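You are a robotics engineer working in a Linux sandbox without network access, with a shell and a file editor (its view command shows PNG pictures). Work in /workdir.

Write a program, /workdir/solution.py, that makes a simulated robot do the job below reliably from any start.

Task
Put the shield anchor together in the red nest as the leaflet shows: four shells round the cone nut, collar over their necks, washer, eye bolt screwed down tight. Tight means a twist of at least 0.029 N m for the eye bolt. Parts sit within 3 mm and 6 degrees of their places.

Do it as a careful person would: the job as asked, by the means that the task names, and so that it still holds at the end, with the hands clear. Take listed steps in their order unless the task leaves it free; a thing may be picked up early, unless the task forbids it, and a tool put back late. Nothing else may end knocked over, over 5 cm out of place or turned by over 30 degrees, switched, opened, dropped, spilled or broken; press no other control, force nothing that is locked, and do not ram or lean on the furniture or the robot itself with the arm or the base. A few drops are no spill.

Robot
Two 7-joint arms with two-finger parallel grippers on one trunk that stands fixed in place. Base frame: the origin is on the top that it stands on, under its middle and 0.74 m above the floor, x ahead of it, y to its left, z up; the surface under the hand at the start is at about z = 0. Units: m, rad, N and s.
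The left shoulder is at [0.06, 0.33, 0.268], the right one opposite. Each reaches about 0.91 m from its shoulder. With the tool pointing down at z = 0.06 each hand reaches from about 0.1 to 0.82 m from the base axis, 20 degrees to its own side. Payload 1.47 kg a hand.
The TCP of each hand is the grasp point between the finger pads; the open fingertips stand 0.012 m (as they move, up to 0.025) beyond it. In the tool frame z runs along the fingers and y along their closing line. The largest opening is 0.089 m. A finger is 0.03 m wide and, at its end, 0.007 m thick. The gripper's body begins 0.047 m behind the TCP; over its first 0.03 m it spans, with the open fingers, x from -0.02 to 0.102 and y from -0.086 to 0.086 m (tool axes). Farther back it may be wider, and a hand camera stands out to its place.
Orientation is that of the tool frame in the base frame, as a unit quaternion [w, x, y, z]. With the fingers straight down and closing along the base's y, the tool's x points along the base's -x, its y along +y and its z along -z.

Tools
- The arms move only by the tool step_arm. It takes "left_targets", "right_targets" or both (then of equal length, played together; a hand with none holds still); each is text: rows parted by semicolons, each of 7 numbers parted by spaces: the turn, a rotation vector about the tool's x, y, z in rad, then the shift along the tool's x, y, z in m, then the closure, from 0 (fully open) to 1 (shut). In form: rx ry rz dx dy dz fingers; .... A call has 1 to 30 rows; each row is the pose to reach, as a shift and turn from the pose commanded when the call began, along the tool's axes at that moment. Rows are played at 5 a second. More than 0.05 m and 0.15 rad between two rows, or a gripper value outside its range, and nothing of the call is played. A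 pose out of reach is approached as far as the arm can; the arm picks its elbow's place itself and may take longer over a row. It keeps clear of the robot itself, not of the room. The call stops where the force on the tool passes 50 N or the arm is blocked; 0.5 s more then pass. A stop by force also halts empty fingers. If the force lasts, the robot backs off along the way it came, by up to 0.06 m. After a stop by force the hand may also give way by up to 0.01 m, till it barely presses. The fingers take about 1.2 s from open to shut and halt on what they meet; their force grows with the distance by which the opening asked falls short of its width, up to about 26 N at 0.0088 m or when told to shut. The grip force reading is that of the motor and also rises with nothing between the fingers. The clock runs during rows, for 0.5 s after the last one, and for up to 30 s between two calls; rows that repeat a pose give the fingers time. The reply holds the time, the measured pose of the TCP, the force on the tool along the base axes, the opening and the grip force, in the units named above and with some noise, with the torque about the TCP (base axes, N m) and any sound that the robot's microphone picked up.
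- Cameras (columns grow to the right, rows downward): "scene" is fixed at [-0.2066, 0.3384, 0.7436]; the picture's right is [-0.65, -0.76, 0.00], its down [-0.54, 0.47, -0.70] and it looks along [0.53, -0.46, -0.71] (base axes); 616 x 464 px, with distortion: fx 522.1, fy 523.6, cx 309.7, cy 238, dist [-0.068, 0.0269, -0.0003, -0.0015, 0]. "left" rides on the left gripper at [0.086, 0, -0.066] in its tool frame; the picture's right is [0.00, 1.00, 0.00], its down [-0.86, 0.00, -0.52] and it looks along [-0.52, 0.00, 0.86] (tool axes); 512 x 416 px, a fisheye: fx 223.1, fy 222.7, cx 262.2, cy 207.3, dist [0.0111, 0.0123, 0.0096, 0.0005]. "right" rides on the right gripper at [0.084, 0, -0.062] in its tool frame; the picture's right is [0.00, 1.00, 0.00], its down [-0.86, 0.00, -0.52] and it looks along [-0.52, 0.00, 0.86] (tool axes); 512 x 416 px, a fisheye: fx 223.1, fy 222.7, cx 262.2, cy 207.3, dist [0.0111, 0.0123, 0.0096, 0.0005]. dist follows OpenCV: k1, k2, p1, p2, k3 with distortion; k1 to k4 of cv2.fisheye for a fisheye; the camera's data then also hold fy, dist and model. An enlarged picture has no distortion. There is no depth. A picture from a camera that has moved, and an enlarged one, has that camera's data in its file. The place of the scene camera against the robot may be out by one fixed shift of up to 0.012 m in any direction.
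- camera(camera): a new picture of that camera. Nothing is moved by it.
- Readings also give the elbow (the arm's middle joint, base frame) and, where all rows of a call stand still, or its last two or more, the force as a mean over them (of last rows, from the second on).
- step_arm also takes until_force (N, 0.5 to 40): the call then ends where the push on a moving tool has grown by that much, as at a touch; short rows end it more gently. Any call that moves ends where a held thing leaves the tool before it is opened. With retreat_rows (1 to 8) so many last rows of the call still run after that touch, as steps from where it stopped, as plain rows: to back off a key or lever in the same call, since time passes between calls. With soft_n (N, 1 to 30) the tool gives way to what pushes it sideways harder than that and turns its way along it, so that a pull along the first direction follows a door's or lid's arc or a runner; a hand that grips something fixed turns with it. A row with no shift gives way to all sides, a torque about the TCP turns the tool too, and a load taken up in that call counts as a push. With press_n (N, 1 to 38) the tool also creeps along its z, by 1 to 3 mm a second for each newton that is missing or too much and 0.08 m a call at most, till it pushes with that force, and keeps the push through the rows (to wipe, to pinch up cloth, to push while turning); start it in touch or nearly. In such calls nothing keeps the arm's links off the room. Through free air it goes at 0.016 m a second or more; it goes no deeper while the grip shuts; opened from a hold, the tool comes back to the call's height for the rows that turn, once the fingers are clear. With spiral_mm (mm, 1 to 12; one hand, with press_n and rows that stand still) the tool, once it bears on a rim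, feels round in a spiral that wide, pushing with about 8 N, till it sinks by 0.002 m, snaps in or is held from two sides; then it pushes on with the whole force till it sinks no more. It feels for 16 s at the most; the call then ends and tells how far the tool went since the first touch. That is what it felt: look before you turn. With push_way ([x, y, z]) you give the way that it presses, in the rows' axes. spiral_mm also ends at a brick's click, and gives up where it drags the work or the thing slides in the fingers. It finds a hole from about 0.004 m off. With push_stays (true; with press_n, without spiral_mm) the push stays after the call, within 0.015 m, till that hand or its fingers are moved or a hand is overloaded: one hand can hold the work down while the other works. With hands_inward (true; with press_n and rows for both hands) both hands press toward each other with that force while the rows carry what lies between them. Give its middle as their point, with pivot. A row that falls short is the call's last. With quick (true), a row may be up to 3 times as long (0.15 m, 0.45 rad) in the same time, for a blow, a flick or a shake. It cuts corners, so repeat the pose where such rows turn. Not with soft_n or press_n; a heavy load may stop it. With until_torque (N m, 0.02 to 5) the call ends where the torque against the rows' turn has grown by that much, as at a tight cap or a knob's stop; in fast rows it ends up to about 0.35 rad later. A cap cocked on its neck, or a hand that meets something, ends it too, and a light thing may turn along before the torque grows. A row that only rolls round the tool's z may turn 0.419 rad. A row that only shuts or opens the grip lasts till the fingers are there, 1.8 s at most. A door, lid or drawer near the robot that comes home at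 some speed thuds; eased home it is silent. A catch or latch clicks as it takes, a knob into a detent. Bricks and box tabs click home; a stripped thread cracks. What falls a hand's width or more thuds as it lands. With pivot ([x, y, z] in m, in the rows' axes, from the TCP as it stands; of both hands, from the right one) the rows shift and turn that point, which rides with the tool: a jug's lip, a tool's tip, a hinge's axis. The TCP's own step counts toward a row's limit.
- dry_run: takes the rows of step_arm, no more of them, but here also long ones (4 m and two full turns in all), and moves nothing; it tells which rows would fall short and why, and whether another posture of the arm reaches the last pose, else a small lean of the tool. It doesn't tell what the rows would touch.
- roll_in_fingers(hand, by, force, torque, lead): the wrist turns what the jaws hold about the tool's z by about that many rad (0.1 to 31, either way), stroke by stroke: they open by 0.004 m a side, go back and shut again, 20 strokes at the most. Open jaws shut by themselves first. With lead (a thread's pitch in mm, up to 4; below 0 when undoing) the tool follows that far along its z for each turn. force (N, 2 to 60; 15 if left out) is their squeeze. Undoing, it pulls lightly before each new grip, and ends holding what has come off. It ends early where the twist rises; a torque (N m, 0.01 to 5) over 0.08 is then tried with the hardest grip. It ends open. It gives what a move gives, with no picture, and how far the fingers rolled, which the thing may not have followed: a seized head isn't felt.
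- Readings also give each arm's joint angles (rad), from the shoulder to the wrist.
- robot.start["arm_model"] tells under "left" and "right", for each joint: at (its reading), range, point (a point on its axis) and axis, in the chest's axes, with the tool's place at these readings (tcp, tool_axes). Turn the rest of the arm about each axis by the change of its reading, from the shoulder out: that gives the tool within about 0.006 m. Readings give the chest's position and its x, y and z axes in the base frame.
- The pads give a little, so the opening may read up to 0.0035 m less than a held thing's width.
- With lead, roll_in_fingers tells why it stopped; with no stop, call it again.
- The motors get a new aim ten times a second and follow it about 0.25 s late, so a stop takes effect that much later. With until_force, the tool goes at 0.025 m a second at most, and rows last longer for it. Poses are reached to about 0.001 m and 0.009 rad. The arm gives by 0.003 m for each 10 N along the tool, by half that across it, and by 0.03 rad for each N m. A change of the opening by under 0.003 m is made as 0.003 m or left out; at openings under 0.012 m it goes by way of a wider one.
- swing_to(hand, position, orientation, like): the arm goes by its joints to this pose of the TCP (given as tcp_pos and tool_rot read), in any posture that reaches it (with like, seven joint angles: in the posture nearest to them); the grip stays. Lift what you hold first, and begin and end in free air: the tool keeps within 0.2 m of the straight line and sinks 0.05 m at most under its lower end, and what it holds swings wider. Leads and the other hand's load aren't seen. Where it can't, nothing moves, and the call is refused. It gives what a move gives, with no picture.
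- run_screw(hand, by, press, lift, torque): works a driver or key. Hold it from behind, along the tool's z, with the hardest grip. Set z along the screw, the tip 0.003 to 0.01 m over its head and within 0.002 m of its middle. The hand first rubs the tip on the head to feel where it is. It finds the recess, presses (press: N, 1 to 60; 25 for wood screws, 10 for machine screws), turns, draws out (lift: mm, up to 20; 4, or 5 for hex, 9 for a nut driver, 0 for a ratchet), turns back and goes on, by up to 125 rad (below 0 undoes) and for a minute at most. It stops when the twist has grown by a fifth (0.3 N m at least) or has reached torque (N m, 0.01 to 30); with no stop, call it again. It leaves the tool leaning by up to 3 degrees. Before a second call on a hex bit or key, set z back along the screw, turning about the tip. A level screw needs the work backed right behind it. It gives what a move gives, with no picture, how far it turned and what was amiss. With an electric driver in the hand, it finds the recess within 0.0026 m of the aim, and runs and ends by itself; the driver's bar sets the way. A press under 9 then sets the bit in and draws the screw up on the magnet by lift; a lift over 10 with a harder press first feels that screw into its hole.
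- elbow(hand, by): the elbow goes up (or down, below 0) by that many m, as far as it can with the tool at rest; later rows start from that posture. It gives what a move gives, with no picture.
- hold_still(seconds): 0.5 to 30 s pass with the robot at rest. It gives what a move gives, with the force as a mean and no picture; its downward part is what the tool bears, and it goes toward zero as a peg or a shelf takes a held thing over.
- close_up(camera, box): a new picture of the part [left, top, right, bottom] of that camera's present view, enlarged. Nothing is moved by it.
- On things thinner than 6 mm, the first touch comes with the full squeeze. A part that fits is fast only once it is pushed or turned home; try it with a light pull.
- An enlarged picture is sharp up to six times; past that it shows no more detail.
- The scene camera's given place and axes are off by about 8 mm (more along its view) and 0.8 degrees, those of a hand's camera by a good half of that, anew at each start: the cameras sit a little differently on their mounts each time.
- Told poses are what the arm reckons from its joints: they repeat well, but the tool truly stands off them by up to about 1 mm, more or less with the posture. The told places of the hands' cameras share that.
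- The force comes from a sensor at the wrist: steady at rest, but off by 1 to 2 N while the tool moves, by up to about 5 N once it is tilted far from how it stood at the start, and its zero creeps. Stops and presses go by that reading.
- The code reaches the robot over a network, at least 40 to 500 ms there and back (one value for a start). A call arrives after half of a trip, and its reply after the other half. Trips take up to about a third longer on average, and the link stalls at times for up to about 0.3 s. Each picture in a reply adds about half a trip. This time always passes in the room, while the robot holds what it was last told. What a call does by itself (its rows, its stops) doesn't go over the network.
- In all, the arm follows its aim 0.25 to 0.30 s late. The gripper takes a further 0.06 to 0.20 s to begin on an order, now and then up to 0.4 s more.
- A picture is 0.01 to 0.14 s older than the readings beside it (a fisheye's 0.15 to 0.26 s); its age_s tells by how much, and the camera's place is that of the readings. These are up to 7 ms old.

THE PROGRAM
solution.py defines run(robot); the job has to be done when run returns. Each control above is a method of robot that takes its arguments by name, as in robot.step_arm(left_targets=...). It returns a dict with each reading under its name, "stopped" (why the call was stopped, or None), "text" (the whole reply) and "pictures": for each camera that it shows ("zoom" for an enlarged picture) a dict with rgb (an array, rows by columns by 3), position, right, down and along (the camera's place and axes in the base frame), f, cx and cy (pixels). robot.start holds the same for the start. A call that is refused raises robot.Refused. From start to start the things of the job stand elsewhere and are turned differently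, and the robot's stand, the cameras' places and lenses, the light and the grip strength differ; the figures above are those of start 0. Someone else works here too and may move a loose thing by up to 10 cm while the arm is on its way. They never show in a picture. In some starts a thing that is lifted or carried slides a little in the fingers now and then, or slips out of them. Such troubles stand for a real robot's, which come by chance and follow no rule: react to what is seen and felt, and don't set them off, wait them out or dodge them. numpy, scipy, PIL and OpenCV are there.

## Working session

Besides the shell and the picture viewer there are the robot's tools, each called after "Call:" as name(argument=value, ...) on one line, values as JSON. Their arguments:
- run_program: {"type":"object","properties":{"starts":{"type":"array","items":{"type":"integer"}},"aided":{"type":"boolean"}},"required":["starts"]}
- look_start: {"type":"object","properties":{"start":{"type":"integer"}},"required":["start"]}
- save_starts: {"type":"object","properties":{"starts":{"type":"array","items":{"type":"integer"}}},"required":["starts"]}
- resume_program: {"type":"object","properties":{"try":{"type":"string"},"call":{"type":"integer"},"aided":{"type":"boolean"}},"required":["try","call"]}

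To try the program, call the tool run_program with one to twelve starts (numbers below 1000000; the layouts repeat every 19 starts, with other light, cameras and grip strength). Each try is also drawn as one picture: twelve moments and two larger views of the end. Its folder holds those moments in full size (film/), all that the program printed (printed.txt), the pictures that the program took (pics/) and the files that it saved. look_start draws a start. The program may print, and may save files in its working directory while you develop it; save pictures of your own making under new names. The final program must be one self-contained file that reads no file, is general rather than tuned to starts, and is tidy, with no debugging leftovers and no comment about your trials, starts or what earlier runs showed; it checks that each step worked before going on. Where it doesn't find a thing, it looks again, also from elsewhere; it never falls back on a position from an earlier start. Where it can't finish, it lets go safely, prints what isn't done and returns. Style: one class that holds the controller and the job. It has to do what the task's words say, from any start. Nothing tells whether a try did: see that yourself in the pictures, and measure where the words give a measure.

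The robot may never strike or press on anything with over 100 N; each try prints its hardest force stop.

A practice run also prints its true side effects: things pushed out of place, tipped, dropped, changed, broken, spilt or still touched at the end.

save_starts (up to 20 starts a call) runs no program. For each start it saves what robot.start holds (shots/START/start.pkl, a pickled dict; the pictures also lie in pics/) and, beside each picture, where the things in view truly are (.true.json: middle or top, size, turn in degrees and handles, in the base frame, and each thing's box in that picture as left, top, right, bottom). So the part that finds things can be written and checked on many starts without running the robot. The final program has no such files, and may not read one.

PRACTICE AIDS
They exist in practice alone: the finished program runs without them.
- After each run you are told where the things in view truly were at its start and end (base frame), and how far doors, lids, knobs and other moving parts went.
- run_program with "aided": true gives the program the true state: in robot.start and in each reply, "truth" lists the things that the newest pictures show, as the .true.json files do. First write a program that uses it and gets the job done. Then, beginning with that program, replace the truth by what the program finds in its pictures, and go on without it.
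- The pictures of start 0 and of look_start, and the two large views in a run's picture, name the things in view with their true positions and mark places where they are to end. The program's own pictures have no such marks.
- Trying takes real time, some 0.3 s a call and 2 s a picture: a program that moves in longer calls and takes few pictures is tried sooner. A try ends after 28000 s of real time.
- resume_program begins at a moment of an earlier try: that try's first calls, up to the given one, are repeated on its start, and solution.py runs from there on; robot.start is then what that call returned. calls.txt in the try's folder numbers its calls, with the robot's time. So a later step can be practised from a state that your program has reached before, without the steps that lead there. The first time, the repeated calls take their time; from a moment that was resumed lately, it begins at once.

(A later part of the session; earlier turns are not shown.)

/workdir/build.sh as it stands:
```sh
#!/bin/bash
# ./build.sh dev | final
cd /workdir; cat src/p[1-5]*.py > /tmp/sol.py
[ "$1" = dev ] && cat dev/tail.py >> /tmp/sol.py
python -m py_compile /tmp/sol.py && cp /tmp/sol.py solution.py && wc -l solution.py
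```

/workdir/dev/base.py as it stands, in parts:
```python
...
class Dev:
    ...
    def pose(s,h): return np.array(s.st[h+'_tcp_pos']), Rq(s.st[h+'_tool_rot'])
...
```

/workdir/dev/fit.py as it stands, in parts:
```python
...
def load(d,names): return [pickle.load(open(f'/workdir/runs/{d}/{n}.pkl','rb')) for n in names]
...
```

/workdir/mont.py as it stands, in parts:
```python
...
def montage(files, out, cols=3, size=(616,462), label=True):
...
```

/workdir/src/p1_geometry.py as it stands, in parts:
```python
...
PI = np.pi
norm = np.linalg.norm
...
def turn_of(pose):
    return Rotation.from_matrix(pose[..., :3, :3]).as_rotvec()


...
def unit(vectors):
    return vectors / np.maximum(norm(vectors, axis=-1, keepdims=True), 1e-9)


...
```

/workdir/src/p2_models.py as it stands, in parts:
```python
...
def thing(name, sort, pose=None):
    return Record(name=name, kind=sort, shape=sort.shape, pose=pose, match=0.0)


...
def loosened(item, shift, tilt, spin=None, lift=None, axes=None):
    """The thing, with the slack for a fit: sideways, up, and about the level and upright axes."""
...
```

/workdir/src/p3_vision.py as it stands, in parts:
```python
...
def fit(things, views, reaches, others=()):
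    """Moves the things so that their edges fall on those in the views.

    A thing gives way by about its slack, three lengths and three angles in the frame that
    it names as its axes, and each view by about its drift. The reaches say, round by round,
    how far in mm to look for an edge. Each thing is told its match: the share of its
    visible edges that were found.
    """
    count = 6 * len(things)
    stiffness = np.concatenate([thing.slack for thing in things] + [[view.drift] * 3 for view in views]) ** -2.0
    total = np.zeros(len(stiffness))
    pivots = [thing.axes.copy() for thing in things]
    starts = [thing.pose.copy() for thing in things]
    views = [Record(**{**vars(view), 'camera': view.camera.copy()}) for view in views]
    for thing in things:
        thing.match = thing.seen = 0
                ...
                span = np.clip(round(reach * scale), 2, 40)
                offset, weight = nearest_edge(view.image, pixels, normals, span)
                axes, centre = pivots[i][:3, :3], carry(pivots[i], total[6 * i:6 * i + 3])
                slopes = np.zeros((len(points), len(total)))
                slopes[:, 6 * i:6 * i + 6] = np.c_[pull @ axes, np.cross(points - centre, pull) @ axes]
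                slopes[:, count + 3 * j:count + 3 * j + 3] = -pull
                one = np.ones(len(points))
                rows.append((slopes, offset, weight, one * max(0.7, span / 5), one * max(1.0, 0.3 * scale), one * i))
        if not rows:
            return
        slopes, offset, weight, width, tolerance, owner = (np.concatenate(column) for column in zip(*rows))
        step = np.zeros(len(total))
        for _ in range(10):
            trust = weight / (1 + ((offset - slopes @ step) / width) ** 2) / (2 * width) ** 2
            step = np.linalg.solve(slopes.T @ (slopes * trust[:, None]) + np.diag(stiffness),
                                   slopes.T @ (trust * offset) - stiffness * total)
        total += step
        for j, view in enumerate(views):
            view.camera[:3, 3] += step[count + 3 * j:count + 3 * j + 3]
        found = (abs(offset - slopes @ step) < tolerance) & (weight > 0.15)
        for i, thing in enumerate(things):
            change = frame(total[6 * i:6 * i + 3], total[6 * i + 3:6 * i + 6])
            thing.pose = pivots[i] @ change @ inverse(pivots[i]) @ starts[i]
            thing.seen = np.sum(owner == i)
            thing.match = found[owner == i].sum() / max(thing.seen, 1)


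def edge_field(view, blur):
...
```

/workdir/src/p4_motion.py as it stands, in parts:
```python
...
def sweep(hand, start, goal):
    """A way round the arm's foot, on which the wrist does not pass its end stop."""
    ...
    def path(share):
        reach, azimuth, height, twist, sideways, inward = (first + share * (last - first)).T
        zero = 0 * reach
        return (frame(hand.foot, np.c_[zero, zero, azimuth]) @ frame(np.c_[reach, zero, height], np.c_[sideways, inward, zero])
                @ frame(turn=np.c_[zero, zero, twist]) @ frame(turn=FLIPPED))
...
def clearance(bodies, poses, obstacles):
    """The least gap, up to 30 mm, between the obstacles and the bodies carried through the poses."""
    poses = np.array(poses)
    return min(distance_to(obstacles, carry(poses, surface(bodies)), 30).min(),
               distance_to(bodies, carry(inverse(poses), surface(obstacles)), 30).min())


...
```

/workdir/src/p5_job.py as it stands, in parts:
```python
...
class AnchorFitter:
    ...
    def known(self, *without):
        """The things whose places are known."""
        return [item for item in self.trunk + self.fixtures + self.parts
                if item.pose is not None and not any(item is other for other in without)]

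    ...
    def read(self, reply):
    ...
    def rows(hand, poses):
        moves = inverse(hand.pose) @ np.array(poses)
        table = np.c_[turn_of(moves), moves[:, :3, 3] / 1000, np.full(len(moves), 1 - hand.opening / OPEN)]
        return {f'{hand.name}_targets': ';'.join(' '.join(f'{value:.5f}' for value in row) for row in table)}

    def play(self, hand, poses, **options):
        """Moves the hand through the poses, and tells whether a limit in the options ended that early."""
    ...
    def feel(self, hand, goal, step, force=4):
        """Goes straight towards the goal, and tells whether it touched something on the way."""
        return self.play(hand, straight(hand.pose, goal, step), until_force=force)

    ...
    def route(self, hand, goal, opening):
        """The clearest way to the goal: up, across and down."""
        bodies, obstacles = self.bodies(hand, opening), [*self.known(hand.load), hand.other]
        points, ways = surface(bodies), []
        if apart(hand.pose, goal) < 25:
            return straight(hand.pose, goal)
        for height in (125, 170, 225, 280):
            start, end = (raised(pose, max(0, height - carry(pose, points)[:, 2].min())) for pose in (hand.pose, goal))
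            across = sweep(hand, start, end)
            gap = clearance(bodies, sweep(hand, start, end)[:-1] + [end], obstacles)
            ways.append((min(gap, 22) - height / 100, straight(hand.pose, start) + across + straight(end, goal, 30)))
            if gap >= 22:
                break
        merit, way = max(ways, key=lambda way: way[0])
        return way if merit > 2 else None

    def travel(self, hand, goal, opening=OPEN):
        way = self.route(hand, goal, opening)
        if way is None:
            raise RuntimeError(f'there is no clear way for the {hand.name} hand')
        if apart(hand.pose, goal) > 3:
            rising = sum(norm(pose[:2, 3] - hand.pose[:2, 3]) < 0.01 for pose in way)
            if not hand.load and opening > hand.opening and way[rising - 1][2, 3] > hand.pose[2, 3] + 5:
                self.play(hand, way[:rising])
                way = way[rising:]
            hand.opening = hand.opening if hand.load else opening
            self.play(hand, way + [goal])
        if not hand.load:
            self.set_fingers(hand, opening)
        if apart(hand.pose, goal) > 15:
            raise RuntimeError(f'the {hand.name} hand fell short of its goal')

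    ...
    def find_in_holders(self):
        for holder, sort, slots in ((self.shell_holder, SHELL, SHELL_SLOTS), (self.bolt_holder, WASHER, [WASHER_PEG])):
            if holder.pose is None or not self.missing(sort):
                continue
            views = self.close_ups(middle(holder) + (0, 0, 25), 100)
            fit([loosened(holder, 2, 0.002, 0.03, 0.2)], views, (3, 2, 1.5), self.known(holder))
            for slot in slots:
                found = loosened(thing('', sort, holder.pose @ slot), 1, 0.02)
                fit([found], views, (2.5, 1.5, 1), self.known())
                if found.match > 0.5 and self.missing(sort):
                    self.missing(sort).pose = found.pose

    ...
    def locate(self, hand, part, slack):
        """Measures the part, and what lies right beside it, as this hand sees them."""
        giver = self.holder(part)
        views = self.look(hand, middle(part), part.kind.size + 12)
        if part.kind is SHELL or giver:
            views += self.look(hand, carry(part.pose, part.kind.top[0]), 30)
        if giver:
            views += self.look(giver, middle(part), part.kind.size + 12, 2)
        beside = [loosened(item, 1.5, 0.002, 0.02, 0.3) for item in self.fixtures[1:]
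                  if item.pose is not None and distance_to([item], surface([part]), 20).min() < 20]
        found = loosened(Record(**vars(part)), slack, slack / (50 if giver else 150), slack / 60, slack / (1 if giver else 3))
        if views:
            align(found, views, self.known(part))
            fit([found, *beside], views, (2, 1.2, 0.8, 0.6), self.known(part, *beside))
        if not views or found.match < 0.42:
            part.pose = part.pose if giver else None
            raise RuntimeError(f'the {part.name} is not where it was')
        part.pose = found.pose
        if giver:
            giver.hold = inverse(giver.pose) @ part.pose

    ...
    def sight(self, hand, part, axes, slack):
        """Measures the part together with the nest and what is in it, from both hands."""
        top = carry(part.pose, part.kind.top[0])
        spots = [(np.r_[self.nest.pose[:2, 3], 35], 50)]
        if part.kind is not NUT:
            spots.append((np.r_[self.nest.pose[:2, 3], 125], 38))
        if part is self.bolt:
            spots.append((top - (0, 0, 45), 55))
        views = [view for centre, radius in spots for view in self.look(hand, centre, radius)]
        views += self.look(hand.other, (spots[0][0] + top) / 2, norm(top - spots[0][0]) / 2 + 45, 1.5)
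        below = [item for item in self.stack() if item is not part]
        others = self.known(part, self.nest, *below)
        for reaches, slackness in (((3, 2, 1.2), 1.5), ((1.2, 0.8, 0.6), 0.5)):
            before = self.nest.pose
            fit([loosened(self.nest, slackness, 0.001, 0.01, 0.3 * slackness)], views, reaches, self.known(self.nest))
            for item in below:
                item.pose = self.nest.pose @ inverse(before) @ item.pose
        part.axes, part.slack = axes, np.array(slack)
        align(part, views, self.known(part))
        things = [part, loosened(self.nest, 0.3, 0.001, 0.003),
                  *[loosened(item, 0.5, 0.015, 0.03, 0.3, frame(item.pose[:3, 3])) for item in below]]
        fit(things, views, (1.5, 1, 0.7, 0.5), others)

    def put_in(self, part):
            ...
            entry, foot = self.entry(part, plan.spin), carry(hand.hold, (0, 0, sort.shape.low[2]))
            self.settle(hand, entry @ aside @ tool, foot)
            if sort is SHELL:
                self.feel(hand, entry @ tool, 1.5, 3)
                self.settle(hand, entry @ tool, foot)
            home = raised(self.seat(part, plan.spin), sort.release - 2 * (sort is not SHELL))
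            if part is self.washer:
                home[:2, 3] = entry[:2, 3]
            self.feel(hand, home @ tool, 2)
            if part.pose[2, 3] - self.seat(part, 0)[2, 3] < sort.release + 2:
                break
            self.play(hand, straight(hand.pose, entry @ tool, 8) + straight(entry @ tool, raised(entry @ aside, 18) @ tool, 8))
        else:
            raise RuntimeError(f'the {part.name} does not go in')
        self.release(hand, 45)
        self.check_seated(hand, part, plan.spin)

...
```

```bash
cd /workdir/runs/018_start2/dbg; cat > /workdir/st.py <<'E'
import sys,cv2,glob,numpy as np
# st.py run idx... : stack debug pictures into v/a.png
d=glob.glob('/workdir/runs/%s*'%sys.argv[1])[0]; tiles=[]
for k in sys.argv[2:]:
    im=cv2.imread(glob.glob('%s/dbg/%03d_*'%(d,int(k)))[0])
    tiles+=[im[r:r+512,c:c+512] for r in range(0,im.shape[0],512) for c in range(0,im.shape[1],512) if im[r:r+512,c:c+512].max()>30]
sys.path.insert(0,'/workdir'); from mont import montage
montage(tiles,'/workdir/v/a.png',min(len(tiles),4 if len(tiles)>6 or len(tiles)==4 else 3),(480,480))
E
python /workdir/st.py 018 2 7 9 11
```

```text
(no output)
```

View /workdir/v/a.png

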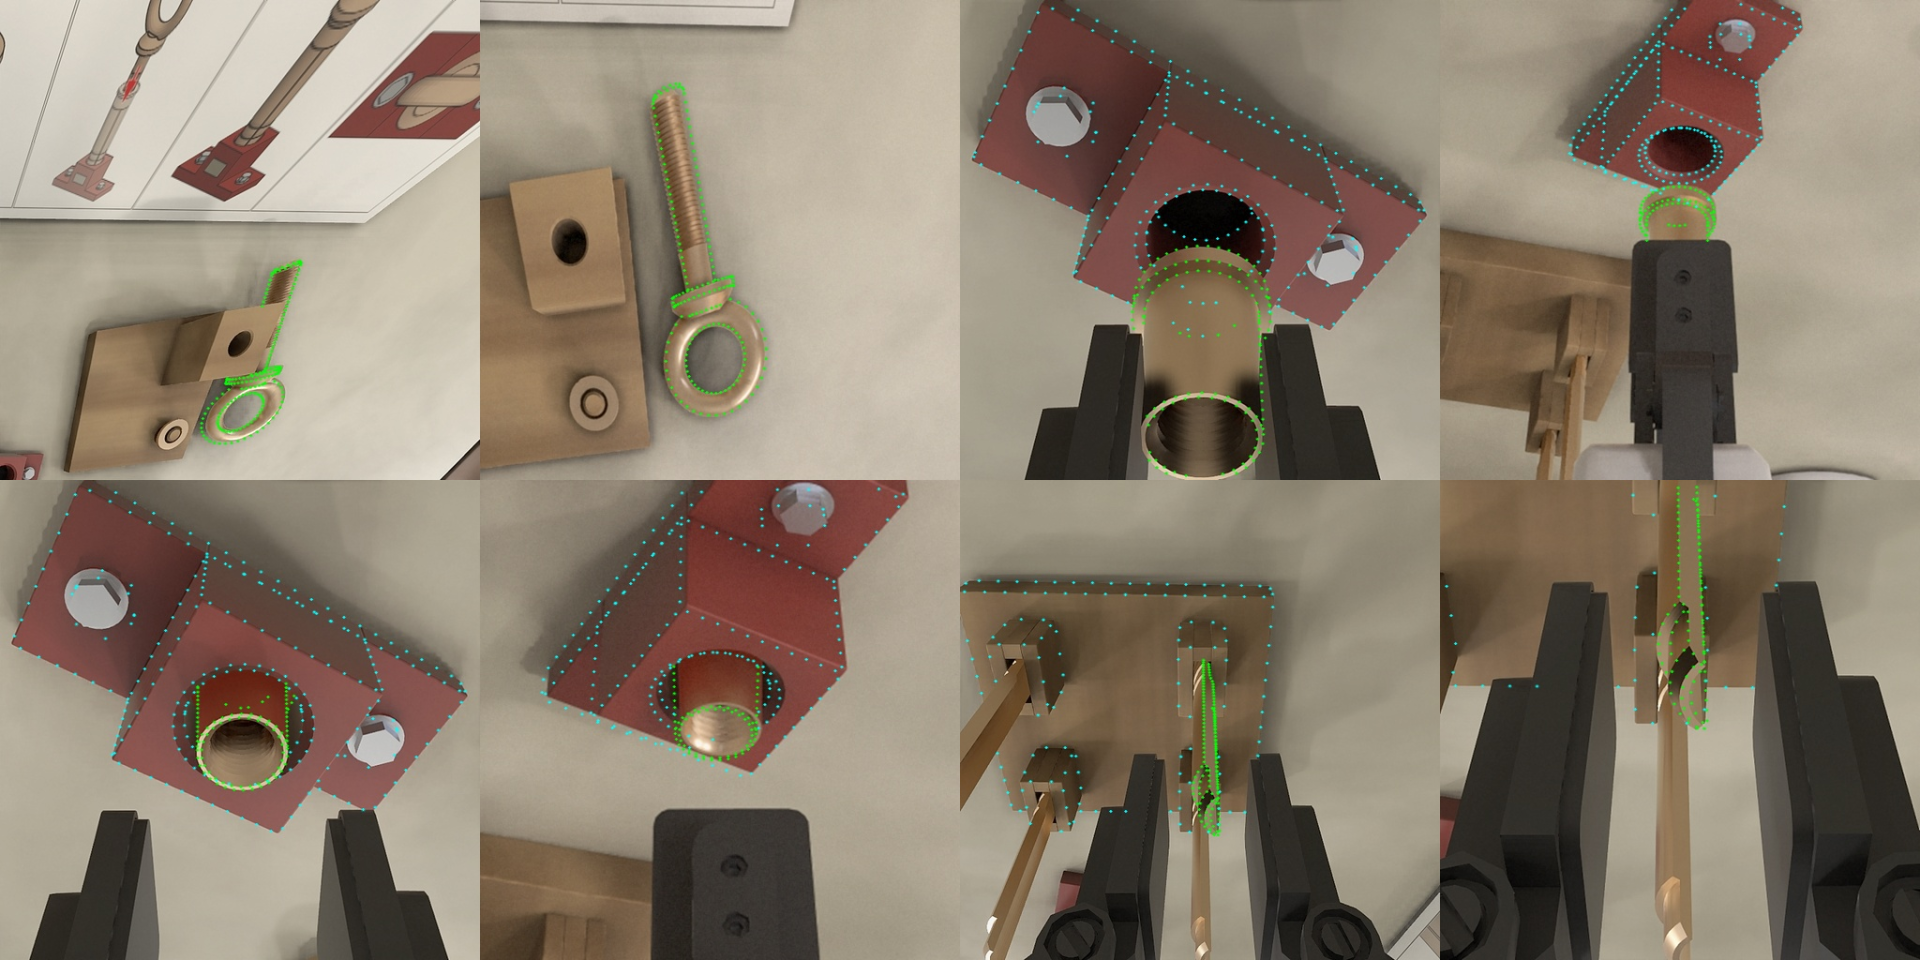

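```bash
cd /workdir; cat > ed.py <<'E'
def edit(p,*pairs):
    p='/workdir/'+p; s=open(p).read()
    for a,b in zip(pairs[::2],pairs[1::2]):
        assert s.count(a)==1,(s.count(a),a)
        s=s.replace(a,b)
    open(p,'w').write(s)
def between(p,a,b,new):
    p='/workdir/'+p; s=open(p).read(); assert s.count(a)==1,(s.count(a),a); i=s.index(a); j=s.index(b,i+1) if b else len(s); open(p,'w').write(s[:i]+new+s[j:])
E
python - <<'E'
from ed import *
edit('src/p5_job.py','''        table = np.c_[turn_of(moves), moves''','''        turns = turn_of(moves)
        for before, turn in zip(turns, turns[1:]):
            if norm(turn - before) > PI:                          # past half a turn: keep counting up
                turn -= 2 * PI * unit(turn)
        table = np.c_[turns, moves''',
'''            rising = sum(norm(pose[:2, 3] - hand.pose[:2, 3]) < 0.01 for pose in way)
            if not hand.load and opening > hand.opening and way[rising - 1][2, 3] > hand.pose[2, 3] + 5:
                self.play(hand, way[:rising])
                way = way[rising:]
''','',
"slack / (1 if giver else 3))","slack if giver else 0.05)",
"holder.pose @ slot), 1, 0.02)","holder.pose @ slot), 1, 0.01, 0.05, 0.05)",
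"self.feel(hand, home @ tool, 2)","self.feel(hand, home @ tool, 2, 8)",
"            fit([loosened(self.nest, slackness, 0.001, 0.01, 0.3 * slackness)], views, reaches, self.known(self.nest))",
"            views = fit([loosened(self.nest, slackness, 0.001, 0.01, 0.1)], views, reaches, self.known(self.nest))",
"gap = clearance(bodies, sweep(hand, start, end)[:-1] + [end], obstacles)","gap = clearance(bodies, across, obstacles)")
edit('src/p3_vision.py',"        if not rows:\n            return\n","        if not rows:\n            break\n",
"max(thing.seen, 1)\n","max(thing.seen, 1)\n    return views\n",
"visible edges that were found.\n","visible edges that were found. The views are given back as shifted.\n")
E
./build.sh dev
```

```text
1219 solution.py
```

Call:
run_program(starts=[2,5])

```text
start 2: the program ran to its end; ended at 518 s after 344 calls; force stops 0; side effects: shield eye is still touched; picture: runs/019_start2/film.png
truly, at the start (base frame, m): cone nut middle [0.393, 0.089, 0.018], turned -50.0 degrees; shield shell middle [0.269, 0.251, 0.06], turned -166.0 degrees; shield shell middle [0.284, 0.189, 0.06], turned -166.0 degrees; shield shell middle [0.334, 0.268, 0.06], turned -166.0 degrees; shield shell middle [0.35, 0.206, 0.06], turned -166.0 degrees; shield collar middle [0.22, -0.043, 0.006], turned -31.0 degrees; thick washer middle [0.358, -0.139, 0.025], turned -83.0 degrees; eye bolt middle [0.421, -0.2, 0.017], turned -73.0 degrees; shield anchor leaflet middle [0.618, -0.03, 0.133], turned -91.0 degrees; eye bolt holder middle [0.39, -0.101, 0.029], turned -83.0 degrees; shell holder middle [0.309, 0.228, 0.019], turned -76.0 degrees
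truly, at the end (base frame, m): cone nut middle [0.315, 0.045, 0.03], turned 10.0 degrees; shield shell middle [0.315, 0.055, 0.063], turned 89.0 degrees; shield shell middle [0.315, 0.036, 0.063], turned -91.0 degrees; shield shell middle [0.325, 0.045, 0.063], turned -1.0 degrees; shield shell middle [0.306, 0.045, 0.063], turned -180.0 degrees; shield collar middle [0.316, 0.045, 0.105], turned 62.0 degrees; thick washer middle [0.316, 0.045, 0.113], turned -102.0 degrees; eye bolt middle [0.344, -0.067, 0.345], turned 143.0 degrees; eye bolt holder middle [0.39, -0.101, 0.029], turned -83.0 degrees; shield anchor leaflet middle [0.618, -0.03, 0.133], turned -91.0 degrees; folded red t-shirt middle [0.259, -0.742, 0.029], turned -89.0 degrees
Trying again, since the right hand fell short of its goal.
Trying again, since the right hand fell short of its goal.
Trying again, since the right hand fell short of its goal.
Trying again, since the right hand fell short of its goal.
Trying again, since the right hand fell short of its goal.
Trying again, since the right hand fell short of its goal.
Not done: the eye bolt could not be put in.
t=518 real=945 cpu=57

start 5: the program ran to its end; ended at 688 s after 444 calls; force stops 0; side effects: none; picture: runs/019_start5/film.png
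truly, at the start (base frame, m): cone nut middle [0.322, -0.385, 0.011], turned 117.0 degrees; shield shell middle [0.359, 0.106, 0.06], turned -170.0 degrees; shield shell middle [0.369, 0.042, 0.06], turned -170.0 degrees; shield shell middle [0.426, 0.117, 0.06], turned -170.0 degrees; shield shell middle [0.436, 0.054, 0.06], turned -170.0 degrees; shield collar middle [0.236, 0.07, 0.006], turned -127.0 degrees; thick washer middle [0.315, -0.261, 0.025], turned -107.0 degrees; eye bolt middle [0.299, -0.145, 0.018], turned 175.0 degrees; shield anchor leaflet middle [0.611, 0.003, 0.133], turned -93.0 degrees; shell holder middle [0.397, 0.08, 0.019], turned -80.0 degrees; eye bolt holder middle [0.359, -0.239, 0.029], turned -107.0 degrees
truly, at the end (base frame, m): cone nut middle [0.315, -0.005, 0.03], turned -54.0 degrees; shield shell middle [0.315, 0.005, 0.063], turned 90.0 degrees; shield shell middle [0.315, -0.014, 0.063], turned -90.0 degrees; shield shell middle [0.324, -0.006, 0.063], turned -3.0 degrees; shield shell middle [0.305, -0.005, 0.063], turned 179.0 degrees; shield collar middle [0.315, -0.005, 0.105], turned 18.0 degrees; thick washer middle [0.315, -0.004, 0.113], turned -162.0 degrees; eye bolt middle [0.299, -0.145, 0.018], turned 175.0 degrees; shell holder middle [0.397, 0.08, 0.019], turned -80.0 degrees; eye bolt holder middle [0.359, -0.239, 0.029], turned -107.0 degrees; shield anchor leaflet middle [0.611, 0.003, 0.133], turned -93.0 degrees
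Trying again, since the shell 2 slipped out of the left hand.
Trying again, since the collar slipped out of the left hand.
Trying again, since no hand has a clear way there.
Trying again, since no hand has a clear way there.
Trying again, since no hand has a clear way there.
Trying again, since no hand has a clear way there.
Trying again, since no hand has a clear way there.
Trying again, since no hand has a clear way there.
Not done: the eye bolt could not be put in.
t=687 real=1221 cpu=100
```

```bash
cd /workdir/runs/019_start2; sed -n '/INSTALL shell 3/,$p' log.txt | grep -v "^.*tops$" | cut -c1-210 | head -90
```

```text
  217 #146 INSTALL shell 3
  217 #147   plan left cost 1.35 gap 30.0 open 20 polar [223.3 -20.4 121.6 124.4  -0.   -0.2]
  231 #152   locate shell 3 [276.8 253.2  13.9] tilt(-0.2 -0.4 +1) hd-164 m0.93/276 [17]
  231 #153   plan left cost 1.30 gap 30.0 open 20 polar [222.9 -21.  121.5 126.8   0.4  -0. ]
  238 #158   locate shell 3 [276.5 254.8  13.8] tilt(0.2 -1.2 +1) hd-161 m0.80/259 [18]
  248 #165   took shell 3 top left w4.7
  248 #166   plan left cost 0.22 gap 30.0 open 0 polar [376.5 -47.1 136.2  47.4  -0.   -0. ]
  255 #169   plan right cost 1.40 gap 30.0 open 89 polar [409.9  27.5 271.2 -87.5  -0.    0. ]
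  258 #173   sight shell 3 [316.7  60.   62.2] tilt(-0.0 0.2 +1) hd92 m0.85/402 nest [316.1  45.8   0.9] tilt(-0.0 -0.1 +1) hd0 m0.73/493 slid [ 0.8 -1.7  1.8 -0.4  0.1  2. ] [19]
  258 #173       tops [-0.1  0.2 47.7]/0.78 [  8.5   0.2 110. ]/0.94 [ -9.    0.3 109.8]/0.90
  273 #181   release left [315.5  45.7  28.6] tilt(-0.0 0.1 +1) hd90 m0.85/402 F [ 0.4 -0.5 -0.1]
  276 #186   sight shell 3 [316.1  46.   18.3] tilt(-0.2 0.1 +1) hd90 m0.87/282 nest [316.   45.7   0.8] tilt(-0.0 -0.0 +1) hd0 m0.78/481  [20]
  276 #186       tops [ 0.2  0.2 47.8]/0.70 [  8.6   0.2 109.7]/0.94 [ -8.8   0.5 109.6]/0.90
  276 #186 INSTALL shell 4
  276 #187   plan left cost 0.29 gap 30.0 open 20 polar [265.3 -31.9 121.6 -43.7   0.   -0.3]
  286 #191   locate shell 4 [294.7 191.9  13.9] tilt(-0.3 0.2 +1) hd-166 m0.89/269 [21]
  286 #192   plan left cost 0.11 gap 30.0 open 20 polar [265.4 -31.8 121.5 -44.6  -0.   -0.4]
  292 #197   locate shell 4 [294.5 192.4  13.9] tilt(-0.0 -0.1 +1) hd-169 m0.86/254 [22]
  303 #204   took shell 4 top left w4.7
  303 #205   plan left cost 0.22 gap 30.0 open 0 polar [389.1 -48.8 136.5  49.1  -0.   -0. ]
  307 #207   plan right cost 1.40 gap 30.0 open 89 polar [410.   27.5 271.2 -87.5  -0.    0. ]
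  311 #211   sight shell 4 [318.   32.2  63. ] tilt(-0.6 0.4 +1) hd-92 m0.91/318 nest [316.1  46.    0.8] tilt(0.0 -0.0 +1) hd0 m0.79/480 slid [-1.1  1.7  1.1  0.6 -0.1 -1.8] [23]
  311 #211       tops [ 0.   0.2 47.8]/0.78 [  8.6   0.1 109.7]/0.91 [ -9.1   0.5 109.4]/0.80 [ -0.4   9.2 109.4]/0.88
  326 #219   release left [316.4  46.9  29.4] tilt(-0.0 -0.2 +1) hd-90 m0.91/318 F [ 0.  -0.6 -0.3]
  329 #224   sight shell 4 [315.1  46.6  18.2] tilt(0.5 -0.3 +1) hd-89 m0.83/307 nest [316.1  45.8   0.8] tilt(0.0 -0.0 +1) hd0 m0.79/475  [24]
  329 #224       tops [-0.   0.5 47.7]/0.20 [  8.5   0.1 109.8]/0.95 [ -9.1   0.4 109.3]/0.90 [ -0.3   9.2 109.5]/0.86
  329 #224 INSTALL collar
  329 #225   plan left cost 0.22 gap 30.0 open 41 polar [406.2 -66.7  27.    5.4   0.1  -0. ]
  339 #228   locate collar [220.6 -42.4   0.3] tilt(0.5 -0.8 +1) hd-4 m0.84/172 [25]
  339 #229   plan left cost 0.05 gap 30.0 open 41 polar [405.9 -66.7  27.1   2.3  -0.1   0.9]
  351 #236   locate collar [220.5 -41.6   0.3] tilt(0.3 -1.2 +1) hd-3 m0.82/164 [26]
  362 #243   took collar top left w26.0
  363 #245   plan left cost 0.15 gap 30.0 open 0 polar [382.5 -48.  127.1  78.2  -0.   -0. ]
  368 #247   plan right cost 1.40 gap 30.0 open 89 polar [410.1  27.5 271.2 -87.6  -0.    0. ]
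  371 #251   sight collar [316.   47.2 132.1] tilt(0.2 -0.3 +1) hd91 m0.90/157 nest [315.8  45.9   1. ] tilt(0.0 0.0 +1) hd0 m0.77/482 slid [ 1.5 -0.4  1.2  0.2 -0.2  0.7] [27]
  371 #251       tops [ 0.   0.3 47.5]/0.60 [  8.4   0.2 109.5]/0.90 [ -9.1   0.3 109. ]/0.73 [ -0.3   9.2 109.3]/0.86 [  0.7  -8.5 109.3]/0.74
  381 #255   release left [316.2  45.1 100.5] tilt(-0.1 0.1 +1) hd90 m0.90/157 F [-0.6  0.1  4. ]
  384 #260   sight collar [315.8  45.9 100.4] tilt(0.2 0.1 +1) hd90 m0.82/412 nest [315.8  46.    0.8] tilt(0.0 0.0 +1) hd0 m0.78/481  [28]
  384 #260       tops [ 0.   0.3 47.6]/0.75 [  7.9  -0.3 109.5]/0.95 [ -8.9   0.2 109.2]/0.87 [ -0.5   8.7 109.8]/0.73 [  0.5  -8.  109.7]/0.85
  384 #260 INSTALL washer
  384 #261   plan right cost 0.80 gap 6.4 open 45 polar [355.2  32.5  42.8 -25.7  -0.    0. ]
  397 #264   locate washer [ 357.8 -139.1   23.2] tilt(-0.2 -0.3 +1) hd-85 m0.97/116 [29]
  397 #265   plan right cost 0.62 gap 6.4 open 45 polar [353.6  32.7  42.8 -27.7   0.1  -0.3]
  408 #271   locate washer [ 357.4 -139.5   23.1] tilt(-0.3 -0.4 +1) hd-85 m0.96/110 [30]
  418 #278   took washer top right w30.0
  418 #279   plan right cost 0.18 gap 30.0 open 0 polar [454.7  55.8 131.9 -70.5  -0.    0. ]
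  421 #281   plan left cost 1.33 gap 30.0 open 89 polar [376.2 -15.1 271.2  75.1  -0.   -0. ]
  424 #285   sight washer [316.6  44.7 137.4] tilt(-0.1 -0.1 +1) hd-105 m0.90/126 nest [314.8  44.9   0.5] tilt(-0.0 -0.0 +1) hd0 m0.80/437 slid [ 0.8 -0.3 -0.1  0.2 -0.1 -0.8] [31]
  424 #285       tops [ 0.1  0.4 47.8]/0.40 [  8.3  -0.2 109.9]/0.96 [ -8.7   0.2 109.3]/0.83 [ -0.5   8.4 109.8]/0.83 [  0.3  -7.9 109.7]/0.79 [  0.1  -0.4 111.3]/0.75
  431 #287   release right [315.1  44.7 111.1] tilt(-0.1 0.0 +1) hd-105 m0.90/126 F [ 0.  -0.2  2.5]
  434 #292   sight washer [316.   45.3 111.3] tilt(-0.6 -0.1 +1) hd-108 m0.80/308 nest [315.4  45.3   0.2] tilt(-0.0 -0.0 +1) hd0 m0.80/449  [32]
  434 #292       tops [ 0.3  0.4 48.1]/0.67 [  8.6  -0.2 110.2]/0.84 [ -8.8   0.1 109.9]/0.70 [ -0.9   8.2 110.1]/0.80 [ -0.   -8.3 110.1]/0.74 [  0.3  -0.2 111.9]/0.68
  434 #292 INSTALL eye bolt
  434 #293    dry: left hand would fall short: row 13, 14, 15 (row 13: the arm would meet the other arm; short by 0.065 m and 0.0 rad; no clear posture reaches the last pose from here; it d
  434 #294   plan right cost 9.20 gap 4.5 open 23 polar [397.8  19.6  32.6 176.4  -0.   -0. ]
  449 #298   locate eye bolt [ 414.1 -201.5   17.7] tilt(-73.4 -16.6 +0) hd-163 m0.61/184 [33]
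  449 #299   plan right cost 9.17 gap 4.3 open 23 polar [395.8  19.8  32.5 176.9   0.    0.6]
  460 #306   locate eye bolt [ 413.9 -201.7   17.6] tilt(-73.5 -16.5 +0) hd-163 m0.68/170 [34]
  471 #313   took eye bolt side right w14.8
  471 #314   plan right cost 1.01 gap 30.0 open 0 polar [260.6  42.8 364.1  -0.   -0.  -77.4]
  479 #317   plan left cost 0.51 gap 12.8 open 27 polar [487.3 -52.9 412.9  26.2 -12.5  -1.1]
  484 #321   locate eye bolt [346.1 -65.3 354.9] tilt(10.6 8.7 +1) hd143 m0.82/337 [35]
  484 #322   plan left cost 0.32 gap 18.6 open 27 polar [487.3 -52.5 412.1  16.2 -13.8  -0.4]
  494 #330   locate eye bolt [345.7 -65.2 354.4] tilt(10.5 8.6 +1) hd143 m0.83/268 [36]
  502 #335   release right [345.8 -65.  354.4] tilt(10.6 8.7 +1) hd143 m0.00/0 F [ 0.3 -1.2 -2.1]
  505 #337   took eye bolt top left w12.3
  512 #339 TROUBLE in travel : the right hand fell short of its goal 
  513 #340 TROUBLE in travel : the right hand fell short of its goal 
  514 #341 TROUBLE in travel : the right hand fell short of its goal 
  515 #342 TROUBLE in travel : the right hand fell short of its goal 
  517 #343 TROUBLE in travel : the right hand fell short of its goal 
  518 #344 TROUBLE in travel : the right hand fell short of its goal 
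  518 #344 TROUBLE in install : the eye bolt could not be put in 
```

```bash
cd /workdir/runs/019_start5; grep -n "TROUBLE\|INSTALL\|took\|slid\|search\|dry\|SOUND\|survey" log.txt | sed 's/nest \[.*slid/slid/' | cut -c1-200 | head -70
```

```text
1:    2 #2 INSTALL cone nut
2:    2 #2 survey for cone nut
5:   34 #29    search NUT [237.   70.9   0.2] tilt(0.0 0.0 +1) hd-2 m0.31/329 M0.81 
6:   34 #29    search COLLAR [234.   69.2   0.1] tilt(0.1 0.1 +1) hd0 m0.54/331 M1.48 [1]
7:   34 #31    search BOLT [ 300.2 -137.1   17.6] tilt(4.7 85.3 +0) hd85 m0.55/391 M1.13 [2]
8:   34 #31    search NUT [314.8 -84.1  13.6] tilt(-26.8 -62.2 +0) hd-117 m0.34/298 M0.80 
9:   34 #32    search NUT [ 316.  -400.4   13.6] tilt(25.5 63.4 +0) hd64 m0.78/162 M1.24 [3]
26:   86 #51   took cone nut side right w25.3
33:  121 #76   took cone nut top left w19.1
36:  136 #84   sight cone nut [313.8  -4.8  57.8] tilt(0.6 -0.7 +1) hd136 m0.79/256 slid [ 0.7  0.9 -1.  -0.1 -0.9  1.4] [8]
40:  144 #91   sight cone nut [313.1  -5.3  59.5] tilt(-0.1 -0.2 +1) hd135 m0.81/256 slid [-0.  -0.   0.2  0.1  0.  -0. ] [9]
45:  156 #99 INSTALL shell 1
50:  183 #119   took shell 1 top left w4.8
53:  194 #127   sight shell 1 [324.7  -6.8  63.8] tilt(0.9 -0.3 +1) hd3 m0.82/339 slid [-2.2 -2.   1.9  0.3  0.6  3.1] [13]
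58:  211 #140 INSTALL shell 2
64:  235 #159 TROUBLE in play : the shell 2 slipped out of the left hand 
65:  235 #159 survey for shell 2
66:  274 #181    search COLLAR [233.9  69.3   0.1] tilt(-0.0 -0.0 +1) hd-1 m0.52/331 M1.48 [17]
67:  274 #183    search BOLT [ 299.8 -138.    17.3] tilt(4.1 83.8 +0) hd86 m0.65/389 M1.23 [18]
84:  321 #203   took shell 2 top left w4.8
87:  328 #210   sight shell 2 [302.8  -7.6  60.4] tilt(-1.0 -0.0 +1) hd180 m0.87/422 slid [-0.6  3.5 -0.3  0.2  0.9 -0.3] [21]
92:  345 #223 INSTALL shell 3
97:  370 #243   took shell 3 top left w4.8
100:  380 #251   sight shell 3 [311.4   9.1  61.3] tilt(0.2 0.7 +1) hd90 m0.79/419 slid [-1.   1.8  0.7 -0.1  0.4 -0.1] [25]
105:  394 #262 INSTALL shell 4
110:  421 #280   took shell 4 top left w4.8
113:  428 #287   sight shell 4 [315.5 -17.5  60.2] tilt(-0.2 -0.8 +1) hd-91 m0.84/362 slid [-0.9  1.2 -1.5  0.5  1.1 -0.3] [29]
118:  445 #300 INSTALL collar
123:  477 #319   took collar top left w26.5
126:  480 #321    SOUND heard thud
127:  480 #321 TROUBLE in play : the collar slipped out of the left hand 
128:  480 #321 survey for collar
129:  520 #341    search COLLAR [237.4  15.9  12.1] tilt(0.0 0.0 -1) hd3 m0.54/313 M1.58 [33]
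130:  520 #343    search BOLT [ 299.3 -138.2   16.3] tilt(4.4 84.5 +0) hd86 m0.58/385 M1.16 [34]
147:  570 #363   took collar bottom right w26.5
156:  606 #392   took collar top left w26.5
159:  622 #401   sight collar [312.4  -6.8 131.2] tilt(1.6 0.9 +1) hd30 m0.80/395 slid [-1.1  0.3 -0.   0.2  1.5  0.3] [40]
164:  634 #410 INSTALL washer
169:  669 #428   took washer top right w29.7
172:  675 #435   sight washer [313.1  -6.2 137.2] tilt(1.2 -0.5 +1) hd-165 m0.99/108 slid [ 0.3  1.2 -0.  -0.7 -0.9 -0.9] [44]
177:  687 #444 INSTALL eye bolt
178:  687 #444 TROUBLE in choose : no hand has a clear way there 
179:  687 #444 TROUBLE in choose : no hand has a clear way there 
180:  687 #444 TROUBLE in choose : no hand has a clear way there 
181:  687 #444 TROUBLE in choose : no hand has a clear way there 
182:  687 #444 TROUBLE in choose : no hand has a clear way there 
183:  687 #444 TROUBLE in choose : no hand has a clear way there 
184:  687 #444 TROUBLE in install : the eye bolt could not be put in 
```

```bash
cd /workdir; cat > dev/rp.py <<'E'
import pickle,glob,cv2,sys
def replay(run):
    f=open(glob.glob('/workdir/runs/%s*'%run)[0]+'/replay.pkl','rb'); out=[]
    while True:
        try: out.append(pickle.load(f))
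        except EOFError: return out
if __name__=='__main__':
    R=replay(sys.argv[1])
    for k in map(int,sys.argv[2:]):
        n,kw,r=R[k]; print(k,n,{a:b for a,b in kw.items() if 'targets' not in a},r['text'].replace('\n',' | ')[:900])
E
python dev/rp.py 019_start2 337 339; python st.py 019_start5 2 1 33 40
```

```text
337 step_arm {} t: 505.4 | left_tcp_pos: [0.3565, -0.0567, 0.4105] | left_tool_rot: [0.098, 0.944, -0.308, -0.066] | left_wrist_force: [0.0, -0.2, 0.0] | left_ft_torque: [0.05, -0.03, 0.01] | left_gripper_width: 0.0123 | left_finger_force: 21.1 | left_joint angles: [0.625, 0.086, 0.183, 1.431, 0.222, 1.649, 0.19] | left_elbow: [0.1161, 0.278, 0.5559] | right_tcp_pos: [0.2509, -0.1529, 0.3637] | right_tool_rot: [-0.227, 0.726, 0.283, 0.584] | right_wrist_force: [-0.1, -1.3, 1.3] | right_ft_torque: [-0.2, 0.21, 0.35] | right_gripper_width: 0.0224 | right_finger_force: 0.0 | right_joint angles: [0.054, -1.405, -0.241, 3.004, -2.098, -0.737, 1.766] | right_elbow: [-0.219, -0.358, 0.367] | right joints allow a turn about the tool's z of: [1.571, -6.109] | chest position: [0.0, -0.0004, 0.268] | chest axes: [[1.0, 0.0, 0.0], [0.0, 1.0, 0.0], [0.0, 0.0, 1.0]]
339 step_arm {} t: 512.0 | left_tcp_pos: [0.3565, -0.0567, 0.4105] | left_tool_rot: [0.098, 0.944, -0.308, -0.066] | left_wrist_force: [0.1, -0.4, -0.1] | left_ft_torque: [0.08, -0.02, 0.01] | left_gripper_width: 0.0123 | left_finger_force: 20.7 | left_joint angles: [0.625, 0.086, 0.183, 1.431, 0.222, 1.649, 0.19] | left_elbow: [0.1161, 0.278, 0.5559] | right_tcp_pos: [0.288, -0.3882, 0.3145] | right_tool_rot: [-0.024, 0.782, -0.621, 0.059] | right_wrist_force: [0.1, 0.0, 0.0] | right_ft_torque: [-0.02, 0.04, -0.01] | right_gripper_width: 0.0887 | right_finger_force: 0.1 | right_joint angles: [-1.967,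 -1.019, 0.73, 2.29, -2.416, -1.651, 3.06] | right_elbow: [0.181, -0.1319, 0.4549] | right hand out of reach, approached as far as the arm can: row 1 (row 1: joint 6, 7 at its end (1 is at the shoulder); short by 0.009 m and 0.14 rad) | right joints allow a turn about the tool's z of: [0.0, -6.283] | chest 
```

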